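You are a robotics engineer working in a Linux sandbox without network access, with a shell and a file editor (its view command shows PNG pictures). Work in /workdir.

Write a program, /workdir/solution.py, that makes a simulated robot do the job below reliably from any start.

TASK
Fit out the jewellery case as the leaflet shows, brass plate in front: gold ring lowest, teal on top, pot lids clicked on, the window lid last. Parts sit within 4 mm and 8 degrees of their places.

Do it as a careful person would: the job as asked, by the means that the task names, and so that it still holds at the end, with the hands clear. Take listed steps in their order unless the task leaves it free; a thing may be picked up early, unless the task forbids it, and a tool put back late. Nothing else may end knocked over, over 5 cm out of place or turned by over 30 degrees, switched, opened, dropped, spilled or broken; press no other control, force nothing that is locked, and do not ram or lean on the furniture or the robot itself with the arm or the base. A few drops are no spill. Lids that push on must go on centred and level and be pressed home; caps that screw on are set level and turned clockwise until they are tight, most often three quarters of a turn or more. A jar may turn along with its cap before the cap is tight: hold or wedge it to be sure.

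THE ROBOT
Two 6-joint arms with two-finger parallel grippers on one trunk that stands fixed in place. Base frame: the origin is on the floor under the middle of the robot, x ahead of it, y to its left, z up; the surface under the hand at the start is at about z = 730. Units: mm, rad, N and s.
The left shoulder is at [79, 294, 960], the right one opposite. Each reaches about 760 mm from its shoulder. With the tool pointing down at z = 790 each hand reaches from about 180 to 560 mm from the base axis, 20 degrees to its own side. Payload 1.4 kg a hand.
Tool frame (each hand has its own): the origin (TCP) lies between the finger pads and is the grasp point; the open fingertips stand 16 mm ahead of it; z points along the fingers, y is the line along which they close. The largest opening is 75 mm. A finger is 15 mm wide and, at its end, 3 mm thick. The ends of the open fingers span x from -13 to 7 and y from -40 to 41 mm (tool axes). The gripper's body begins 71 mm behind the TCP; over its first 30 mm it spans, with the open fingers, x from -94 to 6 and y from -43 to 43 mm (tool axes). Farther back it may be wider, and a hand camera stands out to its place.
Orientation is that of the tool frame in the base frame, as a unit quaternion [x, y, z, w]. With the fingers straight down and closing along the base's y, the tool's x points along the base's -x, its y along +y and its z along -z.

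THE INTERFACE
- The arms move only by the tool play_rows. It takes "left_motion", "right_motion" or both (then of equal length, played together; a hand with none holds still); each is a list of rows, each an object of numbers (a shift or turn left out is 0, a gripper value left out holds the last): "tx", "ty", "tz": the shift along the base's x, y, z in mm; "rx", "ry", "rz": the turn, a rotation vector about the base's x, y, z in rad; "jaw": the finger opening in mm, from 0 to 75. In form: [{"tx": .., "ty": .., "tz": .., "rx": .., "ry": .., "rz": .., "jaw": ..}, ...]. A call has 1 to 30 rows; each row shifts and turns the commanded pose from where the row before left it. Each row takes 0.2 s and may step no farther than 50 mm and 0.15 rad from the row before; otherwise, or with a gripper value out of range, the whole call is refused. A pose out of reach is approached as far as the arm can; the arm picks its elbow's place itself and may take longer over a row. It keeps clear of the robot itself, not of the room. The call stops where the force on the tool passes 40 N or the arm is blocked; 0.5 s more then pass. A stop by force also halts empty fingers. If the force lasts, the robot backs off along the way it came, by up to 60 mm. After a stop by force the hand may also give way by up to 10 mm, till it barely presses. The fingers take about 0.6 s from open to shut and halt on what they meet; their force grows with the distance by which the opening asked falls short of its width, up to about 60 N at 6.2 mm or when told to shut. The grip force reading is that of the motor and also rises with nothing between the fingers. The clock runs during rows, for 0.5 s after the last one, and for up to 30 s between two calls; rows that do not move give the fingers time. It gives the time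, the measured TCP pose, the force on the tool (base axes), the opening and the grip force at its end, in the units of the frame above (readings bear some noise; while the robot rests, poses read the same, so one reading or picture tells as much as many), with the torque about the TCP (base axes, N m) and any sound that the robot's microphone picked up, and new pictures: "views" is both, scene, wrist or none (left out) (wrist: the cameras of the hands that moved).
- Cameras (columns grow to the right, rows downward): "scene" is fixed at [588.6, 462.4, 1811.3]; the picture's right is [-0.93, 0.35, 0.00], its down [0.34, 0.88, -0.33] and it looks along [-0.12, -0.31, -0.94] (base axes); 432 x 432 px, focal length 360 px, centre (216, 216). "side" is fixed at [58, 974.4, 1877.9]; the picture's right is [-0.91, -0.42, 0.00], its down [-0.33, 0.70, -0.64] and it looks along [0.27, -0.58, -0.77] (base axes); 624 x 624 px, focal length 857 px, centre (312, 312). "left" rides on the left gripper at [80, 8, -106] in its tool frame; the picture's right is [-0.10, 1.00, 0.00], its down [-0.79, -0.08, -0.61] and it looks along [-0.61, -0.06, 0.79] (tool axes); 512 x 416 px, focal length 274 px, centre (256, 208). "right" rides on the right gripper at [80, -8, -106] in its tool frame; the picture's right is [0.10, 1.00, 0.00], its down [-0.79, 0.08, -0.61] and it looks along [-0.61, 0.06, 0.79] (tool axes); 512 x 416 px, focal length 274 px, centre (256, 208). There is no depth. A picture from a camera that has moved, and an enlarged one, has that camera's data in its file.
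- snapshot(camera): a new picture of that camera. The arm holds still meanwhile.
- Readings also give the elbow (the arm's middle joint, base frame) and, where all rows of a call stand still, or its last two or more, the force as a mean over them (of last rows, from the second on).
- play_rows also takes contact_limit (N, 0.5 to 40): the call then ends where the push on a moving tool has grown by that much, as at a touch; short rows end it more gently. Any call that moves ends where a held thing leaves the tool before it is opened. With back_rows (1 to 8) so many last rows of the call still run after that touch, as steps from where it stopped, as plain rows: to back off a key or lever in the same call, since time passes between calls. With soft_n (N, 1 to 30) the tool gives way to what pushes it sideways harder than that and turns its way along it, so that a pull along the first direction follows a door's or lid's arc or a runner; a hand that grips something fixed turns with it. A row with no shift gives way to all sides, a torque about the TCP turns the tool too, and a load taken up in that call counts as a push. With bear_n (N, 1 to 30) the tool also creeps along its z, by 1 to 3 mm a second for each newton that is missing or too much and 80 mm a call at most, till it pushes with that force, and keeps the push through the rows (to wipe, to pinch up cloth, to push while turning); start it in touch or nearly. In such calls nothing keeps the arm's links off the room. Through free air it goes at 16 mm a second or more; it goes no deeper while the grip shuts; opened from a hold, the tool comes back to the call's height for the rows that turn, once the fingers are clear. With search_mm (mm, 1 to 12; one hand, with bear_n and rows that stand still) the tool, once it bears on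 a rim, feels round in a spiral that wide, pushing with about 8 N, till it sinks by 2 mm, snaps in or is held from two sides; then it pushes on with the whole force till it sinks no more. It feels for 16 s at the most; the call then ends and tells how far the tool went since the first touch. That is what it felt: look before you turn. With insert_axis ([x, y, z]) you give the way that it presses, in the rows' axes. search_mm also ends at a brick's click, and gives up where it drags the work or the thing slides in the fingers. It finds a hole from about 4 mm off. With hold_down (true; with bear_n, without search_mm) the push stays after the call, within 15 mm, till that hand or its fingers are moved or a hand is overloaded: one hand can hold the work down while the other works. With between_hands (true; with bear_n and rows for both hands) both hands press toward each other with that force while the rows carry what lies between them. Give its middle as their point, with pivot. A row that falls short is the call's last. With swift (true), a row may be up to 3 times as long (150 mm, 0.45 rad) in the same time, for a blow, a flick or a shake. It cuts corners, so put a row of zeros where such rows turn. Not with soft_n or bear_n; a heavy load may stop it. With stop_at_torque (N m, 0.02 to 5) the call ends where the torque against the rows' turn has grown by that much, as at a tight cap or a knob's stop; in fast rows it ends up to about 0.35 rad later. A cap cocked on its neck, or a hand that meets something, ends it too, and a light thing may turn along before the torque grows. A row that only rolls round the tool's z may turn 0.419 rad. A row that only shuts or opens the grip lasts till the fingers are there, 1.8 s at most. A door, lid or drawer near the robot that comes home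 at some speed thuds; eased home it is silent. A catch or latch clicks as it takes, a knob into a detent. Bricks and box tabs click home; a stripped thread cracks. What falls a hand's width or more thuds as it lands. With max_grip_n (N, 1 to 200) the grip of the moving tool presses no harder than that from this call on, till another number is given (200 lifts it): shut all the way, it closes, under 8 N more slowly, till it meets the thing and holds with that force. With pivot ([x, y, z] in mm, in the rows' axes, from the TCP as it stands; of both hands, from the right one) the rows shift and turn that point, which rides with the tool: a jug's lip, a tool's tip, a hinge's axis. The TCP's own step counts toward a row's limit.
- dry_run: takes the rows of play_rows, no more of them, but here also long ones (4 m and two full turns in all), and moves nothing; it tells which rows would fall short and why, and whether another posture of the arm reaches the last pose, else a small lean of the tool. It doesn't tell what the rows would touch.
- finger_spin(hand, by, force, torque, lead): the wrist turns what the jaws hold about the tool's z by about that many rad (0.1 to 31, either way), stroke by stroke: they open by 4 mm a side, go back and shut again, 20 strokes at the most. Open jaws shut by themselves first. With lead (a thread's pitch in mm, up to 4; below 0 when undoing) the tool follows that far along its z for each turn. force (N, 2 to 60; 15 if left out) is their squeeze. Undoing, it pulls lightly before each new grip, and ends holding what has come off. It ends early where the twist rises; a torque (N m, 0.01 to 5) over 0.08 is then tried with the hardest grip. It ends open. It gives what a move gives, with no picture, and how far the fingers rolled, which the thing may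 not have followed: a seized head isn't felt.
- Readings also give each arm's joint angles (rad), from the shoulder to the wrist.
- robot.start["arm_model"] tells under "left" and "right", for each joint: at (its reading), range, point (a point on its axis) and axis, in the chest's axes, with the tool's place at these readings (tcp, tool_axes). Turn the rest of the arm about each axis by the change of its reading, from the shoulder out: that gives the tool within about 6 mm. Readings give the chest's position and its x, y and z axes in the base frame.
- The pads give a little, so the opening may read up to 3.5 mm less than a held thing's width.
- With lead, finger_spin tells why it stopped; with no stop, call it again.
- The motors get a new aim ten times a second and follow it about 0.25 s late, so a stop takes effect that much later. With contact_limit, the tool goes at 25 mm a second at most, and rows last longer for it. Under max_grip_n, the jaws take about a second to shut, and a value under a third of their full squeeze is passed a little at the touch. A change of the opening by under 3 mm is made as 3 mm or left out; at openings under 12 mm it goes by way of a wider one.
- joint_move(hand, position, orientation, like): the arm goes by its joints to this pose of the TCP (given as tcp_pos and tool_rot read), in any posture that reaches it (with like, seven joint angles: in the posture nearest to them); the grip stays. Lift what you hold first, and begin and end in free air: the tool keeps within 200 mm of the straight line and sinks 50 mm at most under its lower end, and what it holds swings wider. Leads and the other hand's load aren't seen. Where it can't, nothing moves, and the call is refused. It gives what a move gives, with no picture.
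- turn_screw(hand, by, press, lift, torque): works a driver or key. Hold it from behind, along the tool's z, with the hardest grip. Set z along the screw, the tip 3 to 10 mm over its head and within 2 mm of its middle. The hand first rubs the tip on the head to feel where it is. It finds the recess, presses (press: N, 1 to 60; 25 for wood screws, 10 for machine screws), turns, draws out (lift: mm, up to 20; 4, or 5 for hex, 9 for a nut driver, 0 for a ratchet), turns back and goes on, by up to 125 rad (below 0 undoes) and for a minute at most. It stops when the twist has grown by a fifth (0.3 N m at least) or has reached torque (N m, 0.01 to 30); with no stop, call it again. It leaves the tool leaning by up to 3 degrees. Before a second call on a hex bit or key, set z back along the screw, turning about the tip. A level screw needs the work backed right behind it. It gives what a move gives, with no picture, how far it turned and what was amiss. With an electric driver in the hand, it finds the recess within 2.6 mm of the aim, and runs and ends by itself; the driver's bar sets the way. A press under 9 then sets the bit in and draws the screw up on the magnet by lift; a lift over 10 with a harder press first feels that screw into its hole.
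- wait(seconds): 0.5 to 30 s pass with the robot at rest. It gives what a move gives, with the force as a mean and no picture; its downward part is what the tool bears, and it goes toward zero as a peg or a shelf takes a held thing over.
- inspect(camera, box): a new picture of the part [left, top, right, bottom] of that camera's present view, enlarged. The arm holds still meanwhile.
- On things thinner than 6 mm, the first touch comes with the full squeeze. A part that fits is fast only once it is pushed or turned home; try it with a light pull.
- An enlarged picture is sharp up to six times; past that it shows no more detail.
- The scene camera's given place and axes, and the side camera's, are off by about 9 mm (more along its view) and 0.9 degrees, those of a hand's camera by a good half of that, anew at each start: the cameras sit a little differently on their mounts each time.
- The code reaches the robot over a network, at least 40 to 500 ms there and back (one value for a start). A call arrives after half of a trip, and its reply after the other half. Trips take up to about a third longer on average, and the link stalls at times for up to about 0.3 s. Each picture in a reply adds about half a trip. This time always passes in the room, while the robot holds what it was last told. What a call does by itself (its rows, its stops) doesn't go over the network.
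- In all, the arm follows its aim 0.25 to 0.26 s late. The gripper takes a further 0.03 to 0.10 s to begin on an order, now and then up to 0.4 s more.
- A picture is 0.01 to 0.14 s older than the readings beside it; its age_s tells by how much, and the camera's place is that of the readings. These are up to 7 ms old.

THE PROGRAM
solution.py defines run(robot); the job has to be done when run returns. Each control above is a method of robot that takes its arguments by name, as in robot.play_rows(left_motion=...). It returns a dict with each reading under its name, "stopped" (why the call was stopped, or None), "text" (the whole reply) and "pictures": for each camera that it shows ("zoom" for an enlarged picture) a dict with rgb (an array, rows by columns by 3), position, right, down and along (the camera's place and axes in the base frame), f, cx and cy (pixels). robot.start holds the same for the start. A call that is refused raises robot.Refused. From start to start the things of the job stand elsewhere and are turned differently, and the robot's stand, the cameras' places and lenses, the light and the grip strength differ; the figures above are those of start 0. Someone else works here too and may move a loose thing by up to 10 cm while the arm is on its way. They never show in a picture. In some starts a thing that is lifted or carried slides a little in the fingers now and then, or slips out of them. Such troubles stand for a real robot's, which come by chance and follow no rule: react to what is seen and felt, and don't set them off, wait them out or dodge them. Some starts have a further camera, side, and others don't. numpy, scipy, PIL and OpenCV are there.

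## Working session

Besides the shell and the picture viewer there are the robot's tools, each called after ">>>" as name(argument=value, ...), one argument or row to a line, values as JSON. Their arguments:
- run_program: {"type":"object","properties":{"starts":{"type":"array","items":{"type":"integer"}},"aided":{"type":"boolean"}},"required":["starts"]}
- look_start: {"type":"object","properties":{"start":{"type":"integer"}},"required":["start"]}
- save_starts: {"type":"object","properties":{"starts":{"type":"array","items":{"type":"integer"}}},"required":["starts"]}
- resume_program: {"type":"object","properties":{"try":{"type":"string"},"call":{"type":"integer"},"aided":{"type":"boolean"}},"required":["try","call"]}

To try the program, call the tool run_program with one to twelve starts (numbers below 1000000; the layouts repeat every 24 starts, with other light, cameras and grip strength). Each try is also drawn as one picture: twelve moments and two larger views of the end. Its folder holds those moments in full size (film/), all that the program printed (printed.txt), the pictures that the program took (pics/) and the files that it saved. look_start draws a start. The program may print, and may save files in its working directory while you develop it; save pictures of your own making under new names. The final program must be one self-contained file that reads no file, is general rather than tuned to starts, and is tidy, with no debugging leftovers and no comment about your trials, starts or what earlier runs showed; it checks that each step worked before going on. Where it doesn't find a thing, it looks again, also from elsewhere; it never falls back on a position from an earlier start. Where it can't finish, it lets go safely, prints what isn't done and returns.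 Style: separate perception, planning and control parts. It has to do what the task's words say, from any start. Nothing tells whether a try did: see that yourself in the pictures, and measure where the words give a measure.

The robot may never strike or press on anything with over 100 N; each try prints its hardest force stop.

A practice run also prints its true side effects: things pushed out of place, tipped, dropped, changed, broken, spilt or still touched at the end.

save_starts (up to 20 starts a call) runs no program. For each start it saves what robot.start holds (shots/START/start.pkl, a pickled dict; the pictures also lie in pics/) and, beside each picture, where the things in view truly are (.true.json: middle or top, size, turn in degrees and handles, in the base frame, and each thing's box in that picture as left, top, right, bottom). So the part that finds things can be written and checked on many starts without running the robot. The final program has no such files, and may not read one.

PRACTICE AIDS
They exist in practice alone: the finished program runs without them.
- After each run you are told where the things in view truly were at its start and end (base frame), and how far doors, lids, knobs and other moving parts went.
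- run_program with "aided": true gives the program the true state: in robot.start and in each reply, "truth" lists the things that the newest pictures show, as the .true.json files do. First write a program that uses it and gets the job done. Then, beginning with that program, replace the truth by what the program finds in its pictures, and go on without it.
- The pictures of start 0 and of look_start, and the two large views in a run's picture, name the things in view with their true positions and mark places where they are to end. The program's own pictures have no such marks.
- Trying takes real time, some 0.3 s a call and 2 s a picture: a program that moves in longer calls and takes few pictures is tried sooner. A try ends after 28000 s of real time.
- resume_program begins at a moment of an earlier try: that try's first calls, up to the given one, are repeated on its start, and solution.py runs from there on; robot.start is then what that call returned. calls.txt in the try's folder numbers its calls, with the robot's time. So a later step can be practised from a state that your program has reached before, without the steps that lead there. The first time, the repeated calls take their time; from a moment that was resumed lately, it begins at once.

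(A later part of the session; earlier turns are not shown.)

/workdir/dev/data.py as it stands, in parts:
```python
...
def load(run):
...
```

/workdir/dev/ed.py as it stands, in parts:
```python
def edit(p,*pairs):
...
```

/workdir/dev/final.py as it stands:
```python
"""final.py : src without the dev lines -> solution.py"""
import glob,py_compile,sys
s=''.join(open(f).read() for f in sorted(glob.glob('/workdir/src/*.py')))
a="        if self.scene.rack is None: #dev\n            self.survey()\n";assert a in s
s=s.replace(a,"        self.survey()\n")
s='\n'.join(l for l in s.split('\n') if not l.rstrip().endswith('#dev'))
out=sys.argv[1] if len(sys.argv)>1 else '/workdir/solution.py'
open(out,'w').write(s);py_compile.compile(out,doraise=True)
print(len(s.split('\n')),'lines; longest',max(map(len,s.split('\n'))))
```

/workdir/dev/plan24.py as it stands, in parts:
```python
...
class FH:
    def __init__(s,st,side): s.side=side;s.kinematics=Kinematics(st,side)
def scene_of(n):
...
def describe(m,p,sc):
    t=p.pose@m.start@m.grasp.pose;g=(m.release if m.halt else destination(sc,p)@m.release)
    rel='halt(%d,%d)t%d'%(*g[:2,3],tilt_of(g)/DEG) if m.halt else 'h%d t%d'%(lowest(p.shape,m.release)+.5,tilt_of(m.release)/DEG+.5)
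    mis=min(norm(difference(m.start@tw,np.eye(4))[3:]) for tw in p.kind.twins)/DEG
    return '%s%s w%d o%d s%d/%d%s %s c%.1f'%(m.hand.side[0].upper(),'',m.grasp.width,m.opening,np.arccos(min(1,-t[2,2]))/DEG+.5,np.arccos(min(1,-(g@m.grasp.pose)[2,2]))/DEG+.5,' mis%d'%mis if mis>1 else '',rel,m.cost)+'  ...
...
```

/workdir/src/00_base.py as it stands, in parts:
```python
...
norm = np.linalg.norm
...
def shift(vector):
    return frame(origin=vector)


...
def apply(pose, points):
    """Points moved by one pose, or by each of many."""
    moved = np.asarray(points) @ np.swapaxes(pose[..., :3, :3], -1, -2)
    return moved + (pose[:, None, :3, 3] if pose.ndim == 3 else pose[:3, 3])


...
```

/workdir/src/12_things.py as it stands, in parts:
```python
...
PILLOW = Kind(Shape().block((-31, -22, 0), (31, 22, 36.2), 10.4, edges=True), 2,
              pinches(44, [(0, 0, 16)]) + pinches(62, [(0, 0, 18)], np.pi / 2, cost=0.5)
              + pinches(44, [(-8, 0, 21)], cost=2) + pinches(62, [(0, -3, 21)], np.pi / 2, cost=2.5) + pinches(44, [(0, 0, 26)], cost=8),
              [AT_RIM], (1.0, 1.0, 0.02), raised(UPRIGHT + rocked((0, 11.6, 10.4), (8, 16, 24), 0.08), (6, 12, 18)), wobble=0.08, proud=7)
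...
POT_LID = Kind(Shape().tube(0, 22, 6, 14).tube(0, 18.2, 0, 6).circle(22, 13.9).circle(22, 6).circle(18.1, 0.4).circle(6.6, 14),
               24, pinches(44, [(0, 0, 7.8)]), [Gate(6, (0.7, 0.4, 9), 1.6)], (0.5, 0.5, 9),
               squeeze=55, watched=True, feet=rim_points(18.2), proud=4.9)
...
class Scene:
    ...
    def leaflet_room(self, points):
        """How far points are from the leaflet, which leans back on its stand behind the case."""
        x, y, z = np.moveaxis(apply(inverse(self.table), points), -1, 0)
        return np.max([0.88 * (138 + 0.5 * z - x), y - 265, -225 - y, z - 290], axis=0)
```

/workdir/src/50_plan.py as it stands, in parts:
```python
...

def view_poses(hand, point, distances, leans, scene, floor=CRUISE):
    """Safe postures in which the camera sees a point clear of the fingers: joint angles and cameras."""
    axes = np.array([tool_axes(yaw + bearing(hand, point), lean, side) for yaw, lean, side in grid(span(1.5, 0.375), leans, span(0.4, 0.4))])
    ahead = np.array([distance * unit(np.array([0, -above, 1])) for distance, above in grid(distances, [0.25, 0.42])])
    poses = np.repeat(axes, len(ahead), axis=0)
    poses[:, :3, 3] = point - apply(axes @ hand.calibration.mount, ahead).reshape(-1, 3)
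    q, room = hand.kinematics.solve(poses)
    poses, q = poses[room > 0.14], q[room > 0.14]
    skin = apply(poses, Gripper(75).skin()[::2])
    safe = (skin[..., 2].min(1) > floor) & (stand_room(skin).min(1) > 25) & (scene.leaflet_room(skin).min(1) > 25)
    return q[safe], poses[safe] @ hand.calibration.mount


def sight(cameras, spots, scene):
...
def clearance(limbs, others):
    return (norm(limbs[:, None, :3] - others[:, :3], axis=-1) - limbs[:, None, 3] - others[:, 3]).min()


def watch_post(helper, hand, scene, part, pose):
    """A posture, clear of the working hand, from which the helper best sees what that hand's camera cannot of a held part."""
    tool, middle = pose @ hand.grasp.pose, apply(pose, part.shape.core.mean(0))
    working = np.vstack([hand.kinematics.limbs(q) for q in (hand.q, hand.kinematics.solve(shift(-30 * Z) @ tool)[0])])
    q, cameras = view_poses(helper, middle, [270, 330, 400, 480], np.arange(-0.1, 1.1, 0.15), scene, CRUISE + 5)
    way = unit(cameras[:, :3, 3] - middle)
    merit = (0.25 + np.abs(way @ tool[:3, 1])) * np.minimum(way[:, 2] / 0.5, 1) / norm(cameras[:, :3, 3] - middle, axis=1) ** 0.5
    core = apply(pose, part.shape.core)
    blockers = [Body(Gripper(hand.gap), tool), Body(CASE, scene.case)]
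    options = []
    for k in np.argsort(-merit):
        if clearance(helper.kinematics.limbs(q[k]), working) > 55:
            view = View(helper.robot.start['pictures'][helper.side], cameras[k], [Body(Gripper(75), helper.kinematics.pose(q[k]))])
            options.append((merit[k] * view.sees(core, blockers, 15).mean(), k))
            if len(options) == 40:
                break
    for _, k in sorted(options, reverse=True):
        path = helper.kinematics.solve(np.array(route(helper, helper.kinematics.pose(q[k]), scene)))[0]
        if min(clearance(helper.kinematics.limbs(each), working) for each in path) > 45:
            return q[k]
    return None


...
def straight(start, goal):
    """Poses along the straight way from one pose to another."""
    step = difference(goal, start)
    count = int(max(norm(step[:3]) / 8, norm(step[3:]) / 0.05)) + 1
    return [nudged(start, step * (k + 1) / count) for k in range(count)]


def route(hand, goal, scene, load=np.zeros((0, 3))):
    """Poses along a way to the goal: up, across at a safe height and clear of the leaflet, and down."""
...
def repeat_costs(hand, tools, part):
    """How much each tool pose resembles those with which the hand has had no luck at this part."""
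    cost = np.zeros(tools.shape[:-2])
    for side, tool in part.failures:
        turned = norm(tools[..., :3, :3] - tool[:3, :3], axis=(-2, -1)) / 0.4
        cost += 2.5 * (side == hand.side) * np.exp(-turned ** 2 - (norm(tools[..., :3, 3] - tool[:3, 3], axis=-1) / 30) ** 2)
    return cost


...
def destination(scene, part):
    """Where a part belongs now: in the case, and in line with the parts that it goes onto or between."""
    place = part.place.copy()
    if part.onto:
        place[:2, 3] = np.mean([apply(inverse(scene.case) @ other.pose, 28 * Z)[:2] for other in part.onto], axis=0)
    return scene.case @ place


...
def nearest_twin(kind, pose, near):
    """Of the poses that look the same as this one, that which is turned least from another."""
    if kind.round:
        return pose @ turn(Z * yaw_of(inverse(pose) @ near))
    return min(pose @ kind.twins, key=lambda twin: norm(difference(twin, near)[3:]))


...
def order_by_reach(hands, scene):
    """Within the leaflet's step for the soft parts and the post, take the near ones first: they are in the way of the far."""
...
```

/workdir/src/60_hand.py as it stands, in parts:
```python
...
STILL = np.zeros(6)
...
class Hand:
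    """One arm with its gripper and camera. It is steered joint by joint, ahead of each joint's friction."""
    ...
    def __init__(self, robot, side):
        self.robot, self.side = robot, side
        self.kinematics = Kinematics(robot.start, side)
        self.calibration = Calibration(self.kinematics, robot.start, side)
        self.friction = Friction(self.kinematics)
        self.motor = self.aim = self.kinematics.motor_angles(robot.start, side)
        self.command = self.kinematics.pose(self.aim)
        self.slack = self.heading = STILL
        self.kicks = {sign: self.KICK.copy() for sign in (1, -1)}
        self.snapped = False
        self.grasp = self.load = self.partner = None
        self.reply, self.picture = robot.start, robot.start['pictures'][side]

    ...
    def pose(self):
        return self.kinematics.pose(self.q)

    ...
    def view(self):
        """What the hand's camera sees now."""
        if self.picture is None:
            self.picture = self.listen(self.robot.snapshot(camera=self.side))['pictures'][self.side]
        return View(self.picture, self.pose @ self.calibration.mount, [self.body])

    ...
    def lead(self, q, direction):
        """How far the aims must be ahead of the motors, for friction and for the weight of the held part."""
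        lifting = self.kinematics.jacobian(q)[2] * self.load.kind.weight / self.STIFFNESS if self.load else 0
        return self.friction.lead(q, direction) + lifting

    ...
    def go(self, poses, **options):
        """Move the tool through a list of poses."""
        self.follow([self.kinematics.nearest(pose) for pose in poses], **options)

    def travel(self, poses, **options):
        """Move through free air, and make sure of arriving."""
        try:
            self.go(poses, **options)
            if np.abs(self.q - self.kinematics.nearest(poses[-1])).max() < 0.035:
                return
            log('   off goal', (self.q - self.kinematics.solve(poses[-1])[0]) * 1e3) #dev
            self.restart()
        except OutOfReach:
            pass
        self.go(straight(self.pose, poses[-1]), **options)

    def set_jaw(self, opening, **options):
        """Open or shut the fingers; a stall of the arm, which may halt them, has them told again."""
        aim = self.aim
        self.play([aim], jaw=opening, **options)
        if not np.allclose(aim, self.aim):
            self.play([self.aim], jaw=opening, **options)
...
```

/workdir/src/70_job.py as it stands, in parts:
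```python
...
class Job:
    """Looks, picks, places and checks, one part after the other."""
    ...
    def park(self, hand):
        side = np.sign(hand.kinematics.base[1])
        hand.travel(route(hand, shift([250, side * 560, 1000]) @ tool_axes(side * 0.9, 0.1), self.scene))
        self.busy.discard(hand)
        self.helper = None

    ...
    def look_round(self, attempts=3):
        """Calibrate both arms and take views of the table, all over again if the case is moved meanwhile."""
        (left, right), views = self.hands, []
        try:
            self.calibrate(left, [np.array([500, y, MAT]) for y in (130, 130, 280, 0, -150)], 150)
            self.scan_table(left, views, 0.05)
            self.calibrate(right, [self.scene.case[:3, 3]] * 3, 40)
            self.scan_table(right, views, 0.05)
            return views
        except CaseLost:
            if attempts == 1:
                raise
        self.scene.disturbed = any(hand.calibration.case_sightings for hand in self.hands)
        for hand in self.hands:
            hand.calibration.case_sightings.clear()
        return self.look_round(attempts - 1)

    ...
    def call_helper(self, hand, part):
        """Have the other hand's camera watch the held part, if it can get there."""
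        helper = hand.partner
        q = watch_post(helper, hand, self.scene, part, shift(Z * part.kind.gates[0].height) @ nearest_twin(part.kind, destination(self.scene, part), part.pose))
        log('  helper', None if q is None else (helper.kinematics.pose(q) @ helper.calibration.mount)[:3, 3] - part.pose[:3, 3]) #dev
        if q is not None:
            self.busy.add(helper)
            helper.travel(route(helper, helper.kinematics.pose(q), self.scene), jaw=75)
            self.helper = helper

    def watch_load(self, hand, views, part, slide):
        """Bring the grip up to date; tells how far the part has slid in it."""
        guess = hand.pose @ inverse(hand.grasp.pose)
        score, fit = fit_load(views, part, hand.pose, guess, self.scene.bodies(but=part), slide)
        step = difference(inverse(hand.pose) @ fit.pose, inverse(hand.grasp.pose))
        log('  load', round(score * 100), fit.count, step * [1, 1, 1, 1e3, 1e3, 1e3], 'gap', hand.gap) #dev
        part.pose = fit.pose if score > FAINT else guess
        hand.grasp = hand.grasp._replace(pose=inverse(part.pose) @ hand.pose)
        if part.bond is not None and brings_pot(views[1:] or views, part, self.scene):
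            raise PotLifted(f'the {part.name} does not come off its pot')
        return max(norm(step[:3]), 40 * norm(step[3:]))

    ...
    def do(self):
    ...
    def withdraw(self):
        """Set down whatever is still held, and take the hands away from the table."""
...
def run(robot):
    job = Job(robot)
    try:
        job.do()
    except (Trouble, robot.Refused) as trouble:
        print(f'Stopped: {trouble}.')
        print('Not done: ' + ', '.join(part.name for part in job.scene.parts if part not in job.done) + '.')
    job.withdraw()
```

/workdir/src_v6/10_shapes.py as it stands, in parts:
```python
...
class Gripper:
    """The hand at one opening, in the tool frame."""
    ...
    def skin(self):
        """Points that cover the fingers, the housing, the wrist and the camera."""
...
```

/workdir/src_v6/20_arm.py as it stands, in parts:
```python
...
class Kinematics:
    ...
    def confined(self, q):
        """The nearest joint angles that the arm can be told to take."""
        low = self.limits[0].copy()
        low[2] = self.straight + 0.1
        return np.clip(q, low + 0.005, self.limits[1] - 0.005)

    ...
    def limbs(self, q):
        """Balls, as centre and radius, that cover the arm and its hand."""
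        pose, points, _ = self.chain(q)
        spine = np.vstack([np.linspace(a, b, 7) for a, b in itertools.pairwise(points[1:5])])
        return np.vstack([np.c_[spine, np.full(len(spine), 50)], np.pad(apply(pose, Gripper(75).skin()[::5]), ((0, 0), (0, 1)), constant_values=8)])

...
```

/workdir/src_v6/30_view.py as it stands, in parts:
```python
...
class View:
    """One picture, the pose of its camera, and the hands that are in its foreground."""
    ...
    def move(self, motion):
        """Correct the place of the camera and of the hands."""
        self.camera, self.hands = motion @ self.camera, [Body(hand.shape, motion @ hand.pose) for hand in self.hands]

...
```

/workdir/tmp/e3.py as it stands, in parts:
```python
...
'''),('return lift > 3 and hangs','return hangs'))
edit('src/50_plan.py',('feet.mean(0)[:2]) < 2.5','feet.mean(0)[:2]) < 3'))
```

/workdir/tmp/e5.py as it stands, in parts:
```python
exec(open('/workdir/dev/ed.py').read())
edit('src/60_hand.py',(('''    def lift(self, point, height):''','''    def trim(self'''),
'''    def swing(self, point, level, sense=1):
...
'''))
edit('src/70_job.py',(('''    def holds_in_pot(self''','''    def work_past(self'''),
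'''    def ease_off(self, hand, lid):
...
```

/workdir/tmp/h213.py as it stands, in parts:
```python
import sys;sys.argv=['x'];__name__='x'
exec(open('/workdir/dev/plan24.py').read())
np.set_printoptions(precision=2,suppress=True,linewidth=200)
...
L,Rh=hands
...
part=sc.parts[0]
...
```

```bash
cd /workdir && python3 - <<'E'
exec(open('/workdir/dev/ed.py').read())
edit('src/60_hand.py',
("        self.snapped = False\n        self.grasp","        self.snapped, self.barred = False, []\n        self.grasp"),
('''        """Move through free air, and make sure of arriving."""''','''        """Move through free air, and make sure of arriving; a goal that the robot will not go to is remembered."""'''),
("""            pass
        self.go(straight(self.pose, poses[-1]), **options)
""","""            pass
        try:
            self.go(straight(self.pose, poses[-1]), **options)
        except OutOfReach:
            self.barred.append(poses[-1])
            raise
"""))
edit('src/50_plan.py',
("def view_poses(hand,",'''def barred_room(hand, tools):
    """How far the back of the hand is, at each tool pose, from where the robot has declined to take it."""
    back = np.array([-44, 0, -130, 1])
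    return np.min([np.full(tools.shape[:-2], np.inf)] + [norm((tools - tool) @ back, axis=-1) for tool in hand.barred], axis=0)


def view_poses(hand,'''),
("    poses, q = poses[room > 0.14], q[room > 0.14]\n","    usable = (room > 0.14) & (barred_room(hand, poses) > 110)\n    poses, q = poses[usable], q[usable]\n"),
("    cost = np.zeros(tools.shape[:-2])\n    for side, tool in part.failures:","    cost = 6.0 * (barred_room(hand, shift(50 * Z) @ tools) < 60)\n    for side, tool in part.failures:"))
edit('src/70_job.py',
(("        helper = hand.partner\n","    def watch_load("),"""        helper, pose = hand.partner, shift(Z * part.kind.gates[0].height) @ nearest_twin(part.kind, destination(self.scene, part), part.pose)
        for _ in range(3):
            q = watch_post(helper, hand, self.scene, part, pose)
            log('  helper', None if q is None else (helper.kinematics.pose(q) @ helper.calibration.mount)[:3, 3] - part.pose[:3, 3]) #dev
            if q is None:
                return
            self.busy.add(helper)
            try:
                helper.travel(route(helper, helper.kinematics.pose(q), self.scene), jaw=75)
                self.helper = helper
                return
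            except OutOfReach:
                self.park(helper)

"""),
('''all over again if the case is moved meanwhile."""''','''all over again if the case is moved or a view is out of reach."""'''),
("        except CaseLost:\n            if attempts == 1:","        except (CaseLost, OutOfReach):\n            if attempts == 1:"))
edit('dev/plan24.py',("s.side=side;","s.side=side;s.barred=[];"))
E
cat >> tmp/h213.py <<'E'
for k in range(3):
    Rh.barred.append(P)
    q=watch_post(Rh,L,sc,part,shift(Z*part.kind.gates[0].height)@nearest_twin(part.kind,destination(sc,part),part.pose))
    P=Rh.kinematics.pose(q);sk=apply(P,Gripper(75).skin());print('NEXT',q,P[:3,3],P[:3,2],norm(sk[:,:2],axis=1).min())
E
python3 tmp/h213.py | tail -3
cat > tmp/stub.py <<'E'
import sys;N=int(sys.argv[1]);MODE=sys.argv[2];FIRST=int(sys.argv[3]);sys.argv=['x'];__name__='x'
exec(open('/workdir/dev/plan24.py').read())
def log(*a): pass
def keep(*a): pass
def checkpoint(job,part): print('==',part.name,flush=True)
_hops=[]
class _R: calls=0
st,sc=scene_of(N)
class R:
    start=st
    class Refused(Exception): pass
job=Job(R);job.scene=sc;order_by_reach(job.hands,sc)
for h in job.hands: h.reply=dict(st)
for p in sc.parts[:FIRST]: p.pose=destination(sc,p);p.inside=True;p.racked=False;job.done.append(p)
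S=dict(w=0,catch=0,lift=0,bad=0)
def play(self,aims,direction=STILL,jaw=None,look=False,**o):
    a=self.aim=self.kinematics.confined(aims[-1]);d=np.sign(a-self.motor-self.lead(self.q,STILL))
    hi,lo=a-self.lead(self.q,-np.ones(6)),a-self.lead(self.q,np.ones(6))
    for x in aims:
        hi,lo=x-self.lead(self.q,-np.ones(6)),x-self.lead(self.q,np.ones(6));m=np.clip(self.motor,lo,hi)
        self.slack=np.clip(self.slack+(m-self.motor)/np.maximum(self.calibration.play,5e-4),-1,1);self.motor=m
    if jaw is not None: self.reply[self.side+'_finger_gap']=S['w']-1 if 'max_grip_n' in o else jaw
Hand.play=play;Hand.restart=lambda s:None
Hand.view=lambda s:View(st['pictures'][s.side],s.pose@s.calibration.mount,[s.body])
Hand.closeup=lambda s,p,w=135:s.view()
def press(s,f): s.snapped=s.partner.snapped=True
Hand.press=press
class F:
    def __init__(s,p): s.pose=p;s.support=.9;s.count=300
_pick=Job.pick
def pick(s,part,move): S['w']=move.grasp.width;print('  pick',part.name,describe(move,part,s.scene),flush=True);return _pick(s,part,move)
Job.pick=pick
def locate(view,part,pose,*a): return .9,F(pose)
def fit_case(views,scene,*a): return F(scene.case)
def fit_load(views,part,tool,guess,*a):
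    if MODE!='ok' and part.kind is POT_LID and guess[2,3]<destination(sc,part)[2,3]+4 and not S.get(part.name):
        S[part.name]=1;return .9,F(shift(6.5*Z)@guess)
    return .9,F(guess)
def fit_seated(views,part,scene):
    if MODE!='ok' and part.kind is PILLOW and not S['bad']: S['bad']=1;return .9,F(shift([3,3,0])@part.pose)
    return .9,F(part.pose)
def refine(views,shape,pose,*a,**k): return F(pose)
def find_parts(*a,**k): return []
_bp=brings_pot
def brings_pot(views,lid,scene):
    _bp(views,lid,scene)
    if lid.colour=='green' and not S.get('g'): S['g']=1;return True
    if lid.colour=='white' and S.get('repick') and not S.get('wh'): S['wh']=1;return True
    return False
_ls=lies_square
def lies_square(scene,lid):
    r=_ls(scene,lid)
    if MODE!='ok' and lid.colour=='white' and not S.get('repick'): S['repick']=1;return False
    return r
job.do();job.withdraw();print('DONE',[p.name for p in sc.parts if p not in job.done])
E
(timeout 170 python3 tmp/stub.py 0 bad 13 > tmp/s1.txt 2>&1 &  timeout 170 python3 tmp/stub.py 1 bad 0 > tmp/s2.txt 2>&1; wait); tail -30 tmp/s1.txt; tail -70 tmp/s2.txt
```

```text
NEXT [1.72 0.01 1.83 1.23 0.87 1.83] [ 113.52   14.22 1004.7 ] [ 0.75  0.16 -0.64] 5.761244826727585
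NEXT [ 0.8  -0.34  2.58 -0.05 -0.   -0.  ] [289.73 -61.39 927.15] [ 0.56  0.59 -0.58] 211.1267390327503
NEXT [ 1.77 -0.68  2.54  0.81  0.92  1.27] [127.34 -92.93 962.63] [ 0.73  0.43 -0.54] 82.65401935875104
== white pot
  pick white pot L w44 o64 s38/26 h0 t12 c1.4 b0.95/1.54
== green pot lid
  pick green pot lid L w44 o64 s23/23 h0 t0 c1.3 b1.01/1.02
== red pot lid
  pick red pot lid L w44 o64 s0/0 h0 t0 c0.5 b0.81/0.88
== white pot lid
  pick white pot lid L w44 o64 s38/38 h0 t0 c2.4 b0.98/1.21
  pick white pot lid L w44 o64 s0/0 h0 t0 c1.7 b0.91/0.91
Trying again: the white pot lid does not come off its pot.
== window lid
  pick window lid L w22 o42 s23/23 h0 t0 c0.5 b1.01/1.12
DONE []
== long divider
  pick long divider L w5 o25 s23/23 h0 t0 c3.0 b1.43/0.78
== short divider
  pick short divider L w5 o25 s30/30 h0 t0 c1.6 b1.75/0.86
== short divider
  pick short divider L w5 o25 s15/15 h0 t0 c0.8 b1.98/0.75
== ring post
  pick ring post L w15 o35 s23/32 h0 t12 c0.7 b2.13/0.84
== pillow
  pick pillow R w44 o64 s23/27 h12 t16 c5.9 b0.83/0.79
== ring roll
  pick ring roll R w21 o41 s24/23 mis7 halt(405,115)t0 c8.4 b0.76/0.85
  pick ring roll L w21 o41 s30/32 h0 t13 c2.5 b1.75/0.82
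== ring roll
  pick ring roll R w21 o41 s30/30 halt(405,115)t0 c7.3 b0.71/1.11
  pick ring roll L w21 o41 s23/26 h0 t13 c2.0 b1.67/0.79
== ring roll
  pick ring roll R w21 o41 s37/38 halt(405,175)t0 c14.2 b0.72/1.03
  pick ring roll L w21 o41 s30/30 h16 t0 c9.3 b1.92/0.93
== gold ring
  pick gold ring L w24 o44 s30/30 h3 t0 c2.7 b1.81/0.71
== silver ring
  pick silver ring L w24 o44 s30/30 h3 t0 c2.7 b1.42/0.70
== teal ring
  pick teal ring L w24 o44 s38/38 h3 t0 c2.7 b2.05/1.00
== green pot
  pick green pot R w44 o64 s8/19 h0 t12 c0.6 b0.97/0.94
== red pot
  pick red pot R w44 o64 s15/27 h0 t12 c0.7 b1.35/0.82
== white pot
  pick white pot R w44 o64 s45/35 h0 t12 c2.7 b2.01/0.80
== green pot lid
  pick green pot lid R w44 o64 s15/15 h0 t0 c1.2 b1.90/0.78
== red pot lid
  pick red pot lid L w44 o64 s30/30 h0 t0 c1.6 b0.96/0.89
== white pot lid
  pick white pot lid R w44 o64 s38/38 h0 t0 c3.4 b2.36/0.76
  pick white pot lid L w44 o64 s8/8 h0 t0 c3.0 b0.83/0.82
Trying again: the white pot lid does not come off its pot.
== window lid
  pick window lid L w22 o42 s30/30 h0 t0 c0.9 b1.32/0.95
DONE []
```

View /workdir/shots/213/pics/000_side.png

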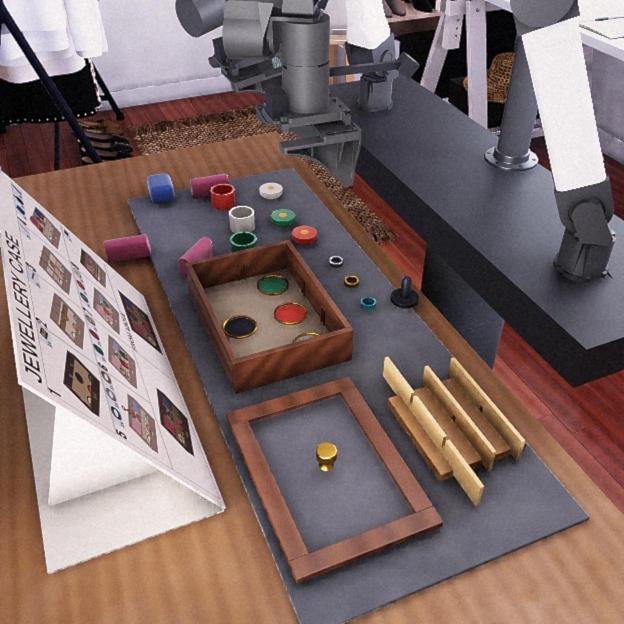

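```bash
cd /workdir && cat shots/213/pics/000_side.json | head -c 600; echo; python3 - <<'E'
import glob,json,re,numpy as np
# nearest approach to the base axis of hand cameras in earlier whole runs
for d in sorted(glob.glob('/workdir/runs/04[25]_*')+glob.glob('/workdir/runs/03[89]_*')):
    P=[]
    for f in glob.glob(d+'/pics/*.json'):
        if 'true' in f or 'scene' in f or 'side' in f: continue
        j=json.load(open(f));P.append(j['position'])
    if P:
        P=np.array(P);k=np.hypot(P[:,0],P[:,1]).argmin();print(d[-12:],P[k].round(),end=' | ')
E
sed -i 's/^def log(\*a): pass/def log(*a):\n    if "GATE" in a[0] or "swung" in a[0]: print(*a)/' tmp/stub.py; timeout 100 python3 tmp/stub.py 0 bad 14 2>&1 | head -20; grep -n "^POT_LID" -A4 src/12_things.py
```

```text
{"position": [679.9, 831.9, 1379.4], "right": [-0.9182, 0.3962, 0.0], "down": [0.2519, 0.5839, -0.7717], "along": [-0.3057, -0.7086, -0.636], "f": 670.3, "cx": 312.0, "cy": 312.0, "age_s": 0.026}
038_start124 [207.   0. 937.] | 038_start132 [179.  47. 929.] | 038_start133 [ 155.  192. 1123.] | 038_start135 [ 136.    3. 1044.] | 038_start137 [257.   3. 994.] | 038_start139 [ 225. -146. 1114.] | 038_start140 [ 115.  199. 1080.] | 038_start141 [ 105.  -33. 1016.] | 038_start142 [ 230.  130. 1071.] | 038_start143 [ 212.   39. 1000.] | 039_start144 [ 162.  -11. 1036.] | 039_start147 [178. -74. 937.] | 039_start150 [221.   7. 938.] | 039_start151 [  70.  -46. 1042.] | 039_start152 [ 163.  -62. 1003.] | 039_start154 [ 179.   93. 1098.] | 039_start156 [180.  41. 923.] | 039_start158 [ 112.  -62. 1041.] | 039_start162 [ 145.   -3. 1041.] | 039_start165 [  17.   49. 1082.] | 042_start169 [211.  54. 948.] | 042_start170 [226.  27. 854.] | 042_start173 [ 257.   23. 1001.] | 042_start174 [ 186.   64. 1119.] | 042_start177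 [  17.   21. 1059.] | 042_start179 [ 100.  -18. 1036.] | 042_start181 [ 152.  184. 1125.] | 042_start182 [ 118.  -51. 1041.] | 042_start184 [  49.    8. 1060.] | 042_start189 [  23.   46. 1091.] | 045_start192 [ 226.   31. 1002.] | 045_start193 [212.  52. 940.] | 045_start194 [ 180.  -85. 1091.] | 045_start197 [ 162.  203. 1084.] | 045_start199 [  50.   56. 1072.] | 045_start203 [  96.  -31. 1040.] | 045_start206 [174.  47. 941.] | 045_start209 [ 233.   99. 1042.] | 045_start212 [244.  38. 939.] | 045_start213 [  97.  -73. 1055.] | == green pot lid
  pick green pot lid L w44 o64 s23/23 h0 t0 c1.3 b1.01/1.02
  swung 8.1 of 4.0 [ 3.8  0.4  8.1  0.  -0.4 -0. ] 0.8
  GATE green pot lid 6 try 0 to -1.0: 4.4 5.6 [ -2.5   1.    4.4 -32.3 -66.2  -0. ]
== red pot lid
  pick red pot lid L w44 o64 s0/0 h0 t0 c0.5 b0.81/0.88
  swung 7.9 of 4.0 [ 4.2  0.6  7.9  0.  -0.4 -0. ] 0.8
  GATE red pot lid 6 try 0 to -1.0: 4.6 5.9 [ -2.9   0.6   4.6 -22.1 -68.5  -0. ]
== white pot lid
  pick white pot lid L w44 o64 s38/38 h0 t0 c2.4 b0.98/1.21
  swung 7.7 of 4.0 [ 4.5  1.4  7.7  0.1 -0.4 -0. ] 0.8
  GATE white pot lid 6 try 0 to -1.0: 4.8 6.0 [ -3.2  -0.2   4.8 -12.  -66.9   0. ]
  pick white pot lid L w44 o64 s0/0 h0 t0 c1.7 b0.91/0.91
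Trying again: the white pot lid does not come off its pot.
  GATE white pot 50 try 0 to 6.2: 6.2 10.2 [ 0.1 -0.   6.2 10.9 23.5  2.4]
  GATE white pot 3 try 0 to -1.0: -0.7 3.6 [-0.  -0.1 -0.7 15.  10.3  3.2]
== window lid
  pick window lid L w22 o42 s23/23 h0 t0 c0.5 b1.01/1.12
  swung 8.3 of 4.0 [ 3.5 -1.3  8.3 -0.4 -0.9 -0. ] 0.8
  GATE window lid 7 try 0 to -1.0: -1.3 -0.8 [-2.6  0.8 -1.3  1.3  4.5  0. ]
174:POT_LID = Kind(Shape().tube(0, 22, 6, 14).tube(0, 18.2, 0, 6).circle(22, 13.9).circle(22, 6).circle(18.1, 0.4).circle(6.6, 14),
175-               24, pinches(44, [(0, 0, 7.8)]), [Gate(6, (0.7, 0.4, 9), 1.6)], (0.5, 0.5, 9),
176-               squeeze=55, watched=True, feet=rim_points(18.2), proud=4.9)
177-LIDDED = shift(27 * Z)
178-LIDDED_POT = Kind(Shape().tube(0, 22, 0, 41).circle(22, 40.9).circle(22, 0).circle(6.6, 41),
```

```bash
cd /workdir && python3 - <<'E'
exec(open('/workdir/dev/ed.py').read())
edit('src/50_plan.py',
("""(scene.leaflet_room(skin).min(1) > 25)
    return q[safe]""","""(scene.leaflet_room(skin).min(1) > 25)
    if hand.barred:
        safe &= norm(skin[..., :2], axis=-1).min(1) > 150
    return q[safe]"""),
('''"""Safe postures in which the camera sees a point clear of the fingers: joint angles and cameras."""''',
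 '''"""Safe postures in which the camera sees a point clear of the fingers: joint angles and cameras.

    An arm that the robot has held back before keeps farther from the trunk.
    """'''),
("    options = []\n    for k in np.argsort(-merit):\n        if clearance(helper.kinematics.limbs(q[k]), working) > 55:",
 "    options, room = [], 65 if helper.barred else 45\n    for k in np.argsort(-merit):\n        if clearance(helper.kinematics.limbs(q[k]), working) > room + 10:"),
("for each in path) > 45:","for each in path) > room:"))
E
sed -i 's/P=Rh.kinematics.pose(q);sk=apply(P,Gripper(75).skin());print(.NEXT./if q is None: print("none");break\n    P=Rh.kinematics.pose(q);sk=apply(P,Gripper(75).skin());print("NEXT"/' tmp/h213.py; sed -i 's/shift(6.5\*Z)@guess/shift(8.5*Z)@guess/; s/shift(\[3,3,0\])@part.pose/shift([3,4,0])@part.pose/; s/and not S\[.bad.\]: S\[.bad.\]=1/and S["bad"]<2: S["bad"]+=1/' tmp/stub.py
(python3 tmp/h213.py | tail -3) & (timeout 100 python3 tmp/stub.py 0 bad 14 2>&1 | tail -24); wait; timeout 200 python3 tmp/stub.py 21 bad 0 2>&1 | grep -v "GATE\|swung" | tail -60
```

```text
NEXT [ 0.49 -0.41  2.41  0.47 -0.36  0.05] [ 268.1  -119.15  947.6 ] [ 0.34  0.59 -0.73] 232.34884650706354
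NEXT [ 0.08 -0.34  2.03  1.02 -0.7  -0.94] [ 306.81 -201.51 1025.67] [ 0.27  0.66 -0.7 ] 300.46466412534835
NEXT [ 0.78 -0.44  1.9   1.03 -0.01 -0.02] [ 240.44 -118.49 1066.34] [ 0.42  0.44 -0.8 ] 195.0238483920343
== red pot lid
  pick red pot lid L w44 o64 s0/0 h0 t0 c0.5 b0.81/0.88
  swung 7.9 of 4.0 [ 4.2  0.6  7.9  0.  -0.4 -0. ] 0.8
  GATE red pot lid 6 try 0 to -1.0: 6.6 7.9 [ -2.9   0.6   6.6 -22.1 -68.5   0. ]
  swung 7.8 of 4.0 [ 4.4  0.6  7.8  0.  -0.5 -0. ] 0.8
  GATE red pot lid 6 try 1 to -1.0: -1.8 -0.7 [ -3.    0.6  -1.8 -21.  -63.1  -0. ]
== white pot lid
  pick white pot lid L w44 o64 s38/38 h0 t0 c2.4 b0.98/1.21
  swung 7.7 of 4.0 [ 4.6  1.4  7.7  0.1 -0.4 -0. ] 0.8
  GATE white pot lid 6 try 0 to -1.0: 6.8 8.0 [ -3.3  -0.2   6.8 -12.  -66.6   0. ]
  swung 7.6 of 4.0 [ 4.7  1.4  7.6  0.1 -0.5 -0. ] 0.8
  GATE white pot lid 6 try 1 to -1.0: -1.6 -0.5 [ -3.3  -0.2  -1.6 -12.3 -61.7  -0. ]
  pick white pot lid L w44 o64 s0/0 h0 t0 c1.7 b0.91/0.91
Trying again: the white pot lid does not come off its pot.
  GATE white pot 50 try 0 to 6.2: 6.2 10.2 [ 0.1 -0.   6.2 10.9 23.5  2.4]
  GATE white pot 3 try 0 to -1.0: -0.7 3.6 [-0.  -0.1 -0.7 15.  10.3  3.2]
== window lid
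  pick pillow L w44 o54 s31/31 mis8 h0 t8 c8.3 b0.76/0.80
  GATE pillow 50 try 0 to 3.2: 3.2 3.2 [ 0.2  0.1  3.2  7.3 17.7 -6.5]
  GATE pillow 0 try 0 to -1.0: -1.0 -1.0 [ 0.2  0.1 -1.   7.8 19.4 -6.5]
  pick window lid L w22 o42 s23/23 h0 t0 c0.5 b1.01/1.12
  swung 8.3 of 4.0 [ 3.6 -1.4  8.3 -0.4 -1.  -0. ] 0.8
  GATE window lid 7 try 0 to -1.0: -1.3 -0.8 [-2.7  0.8 -1.3  1.4  4.8  0. ]
DONE []
== long divider
  pick long divider L w5 o25 s0/0 h0 t0 c0.2 b1.94/1.14
== short divider
  pick short divider L w5 o25 s8/8 h0 t0 c0.2 b2.12/0.92
== short divider
  pick short divider L w5 o25 s0/0 h0 t0 c0.1 b2.19/0.93
== ring post
  pick ring post L w15 o35 s8/5 h0 t12 c0.1 b2.01/0.87
== ring roll
  pick ring roll R w21 o31 s30/30 halt(289,208)t0 c6.8 b2.11/0.86
  pick ring roll L w21 o41 s8/15 h0 t13 c1.5 b2.19/1.05
== pillow
  pick pillow R w44 o64 s15/17 h0 t8 c2.1 b1.24/0.77
  pick pillow L w44 o54 s11/11 mis8 h0 t8 c4.9 b0.93/0.94
== ring roll
  pick ring roll R w21 o41 s23/23 halt(289,208)t0 c5.3 b1.31/0.83
  pick ring roll L w21 o41 s0/13 h0 t13 c1.5 b2.17/0.97
== ring roll
  pick ring roll R w21 o41 s38/38 halt(289,208)t0 c11.4 b1.15/1.24
  pick ring roll L w21 o41 s0/0 h16 t0 c5.1 b2.17/0.87
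== gold ring
  pick gold ring L w24 o44 s0/0 h0 t0 c0.6 b1.67/0.88
== silver ring
  pick silver ring L w24 o44 s0/0 h0 t0 c0.2 b1.42/0.87
== teal ring
  pick teal ring L w24 o44 s0/0 h0 t0 c0.2 b1.87/0.86
== green pot
  pick green pot R w44 o64 s0/12 h0 t12 c0.5 b1.05/0.89
== red pot
  pick red pot R w44 o64 s15/27 h0 t12 c0.7 b1.88/0.90
== white pot
  pick white pot L w44 o64 s30/18 h0 t12 c1.0 b0.95/1.81
== green pot lid
  pick green pot lid R w44 o64 s8/8 h0 t0 c0.6 b2.06/0.80
The green pot lid holds in its pot.
== red pot lid
  pick red pot lid L w44 o64 s0/0 h0 t0 c0.3 b0.86/1.22
== white pot lid
  pick white pot lid L w44 o64 s38/38 h0 t0 c2.4 b0.95/1.78
  pick white pot lid L w44 o64 s0/0 h0 t0 c1.6 b1.43/1.43
Trying again: the white pot lid does not come off its pot.
== window lid
  pick window lid L w22 o42 s8/8 h0 t0 c0.1 b1.27/1.15
DONE []
```

```bash
cd /workdir && python3 - <<'E'
exec(open('/workdir/dev/ed.py').read())
edit('src/70_job.py',("    except (Trouble, robot.Refused) as trouble:\n        print(f'Stopped","    except Exception as trouble:  # Whatever has gone wrong, the hands have to let go and withdraw.\n        print(f'Stopped"))
E
python3 dev/final.py && python3 dev/lint.py; tail -12 solution.py; grep -n "def call_helper" -A18 solution.py; grep -n "def barred_room" -A24 solution.py; rm -rf src_v7; cp -r src src_v7; cp solution.py tmp/final_046.py; df -h /workdir | tail -1
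```

```text
2629 lines; longest 157
undefined set()
attrs {'dip', 'halt', 'parting', '_replace'}
unused []
            with contextlib.suppress(Trouble):
                self.park(hand)


def run(robot):
    job = Job(robot)
    try:
        job.do()
    except Exception as trouble:  # Whatever has gone wrong, the hands have to let go and withdraw.
        print(f'Stopped: {trouble}.')
        print('Not done: ' + ', '.join(part.name for part in job.scene.parts if part not in job.done) + '.')
    job.withdraw()
2189:    def call_helper(self, hand, part):
2190-        """Have the other hand's camera watch the held part, if it can get there."""
2191-        helper, pose = hand.partner, shift(Z * part.kind.gates[0].height) @ nearest_twin(part.kind, destination(self.scene, part), part.pose)
2192-        for _ in range(3):
2193-            q = watch_post(helper, hand, self.scene, part, pose)
2194-            if q is None:
2195-                return
2196-            self.busy.add(helper)
2197-            try:
2198-                helper.travel(route(helper, helper.kinematics.pose(q), self.scene), jaw=75)
2199-                self.helper = helper
2200-                return
2201-            except OutOfReach:
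2202-                self.park(helper)
2203-
2204-    def watch_load(self, hand, views, part, slide):
2205-        """Bring the grip up to date; tells how far the part has slid in it."""
2206-        guess = hand.pose @ inverse(hand.grasp.pose)
2207-        score, fit = fit_load(views, part, hand.pose, guess, self.scene.bodies(but=part), slide)
1241:def barred_room(hand, tools):
1242-    """How far the back of the hand is, at each tool pose, from where the robot has declined to take it."""
1243-    back = np.array([-44, 0, -130, 1])
1244-    return np.min([np.full(tools.shape[:-2], np.inf)] + [norm((tools - tool) @ back, axis=-1) for tool in hand.barred], axis=0)
1245-
1246-
1247-def view_poses(hand, point, distances, leans, scene, floor=CRUISE):
1248-    """Safe postures in which the camera sees a point clear of the fingers: joint angles and cameras.
1249-
1250-    An arm that the robot has held back before keeps farther from the trunk.
1251-    """
1252-    axes = np.array([tool_axes(yaw + bearing(hand, point), lean, side) for yaw, lean, side in grid(span(1.5, 0.375), leans, span(0.4, 0.4))])
1253-    ahead = np.array([distance * unit(np.array([0, -above, 1])) for distance, above in grid(distances, [0.25, 0.42])])
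1254-    poses = np.repeat(axes, len(ahead), axis=0)
1255-    poses[:, :3, 3] = point - apply(axes @ hand.calibration.mount, ahead).reshape(-1, 3)
1256-    q, room = hand.kinematics.solve(poses)
1257-    usable = (room > 0.14) & (barred_room(hand, poses) > 110)
1258-    poses, q = poses[usable], q[usable]
1259-    skin = apply(poses, Gripper(75).skin()[::2])
1260-    safe = (skin[..., 2].min(1) > floor) & (stand_room(skin).min(1) > 25) & (scene.leaflet_room(skin).min(1) > 25)
1261-    if hand.barred:
1262-        safe &= norm(skin[..., :2], axis=-1).min(1) > 150
1263-    return q[safe], poses[safe] @ hand.calibration.mount
1264-
1265-
/dev/vda        252G   11G   71G  14% /
```

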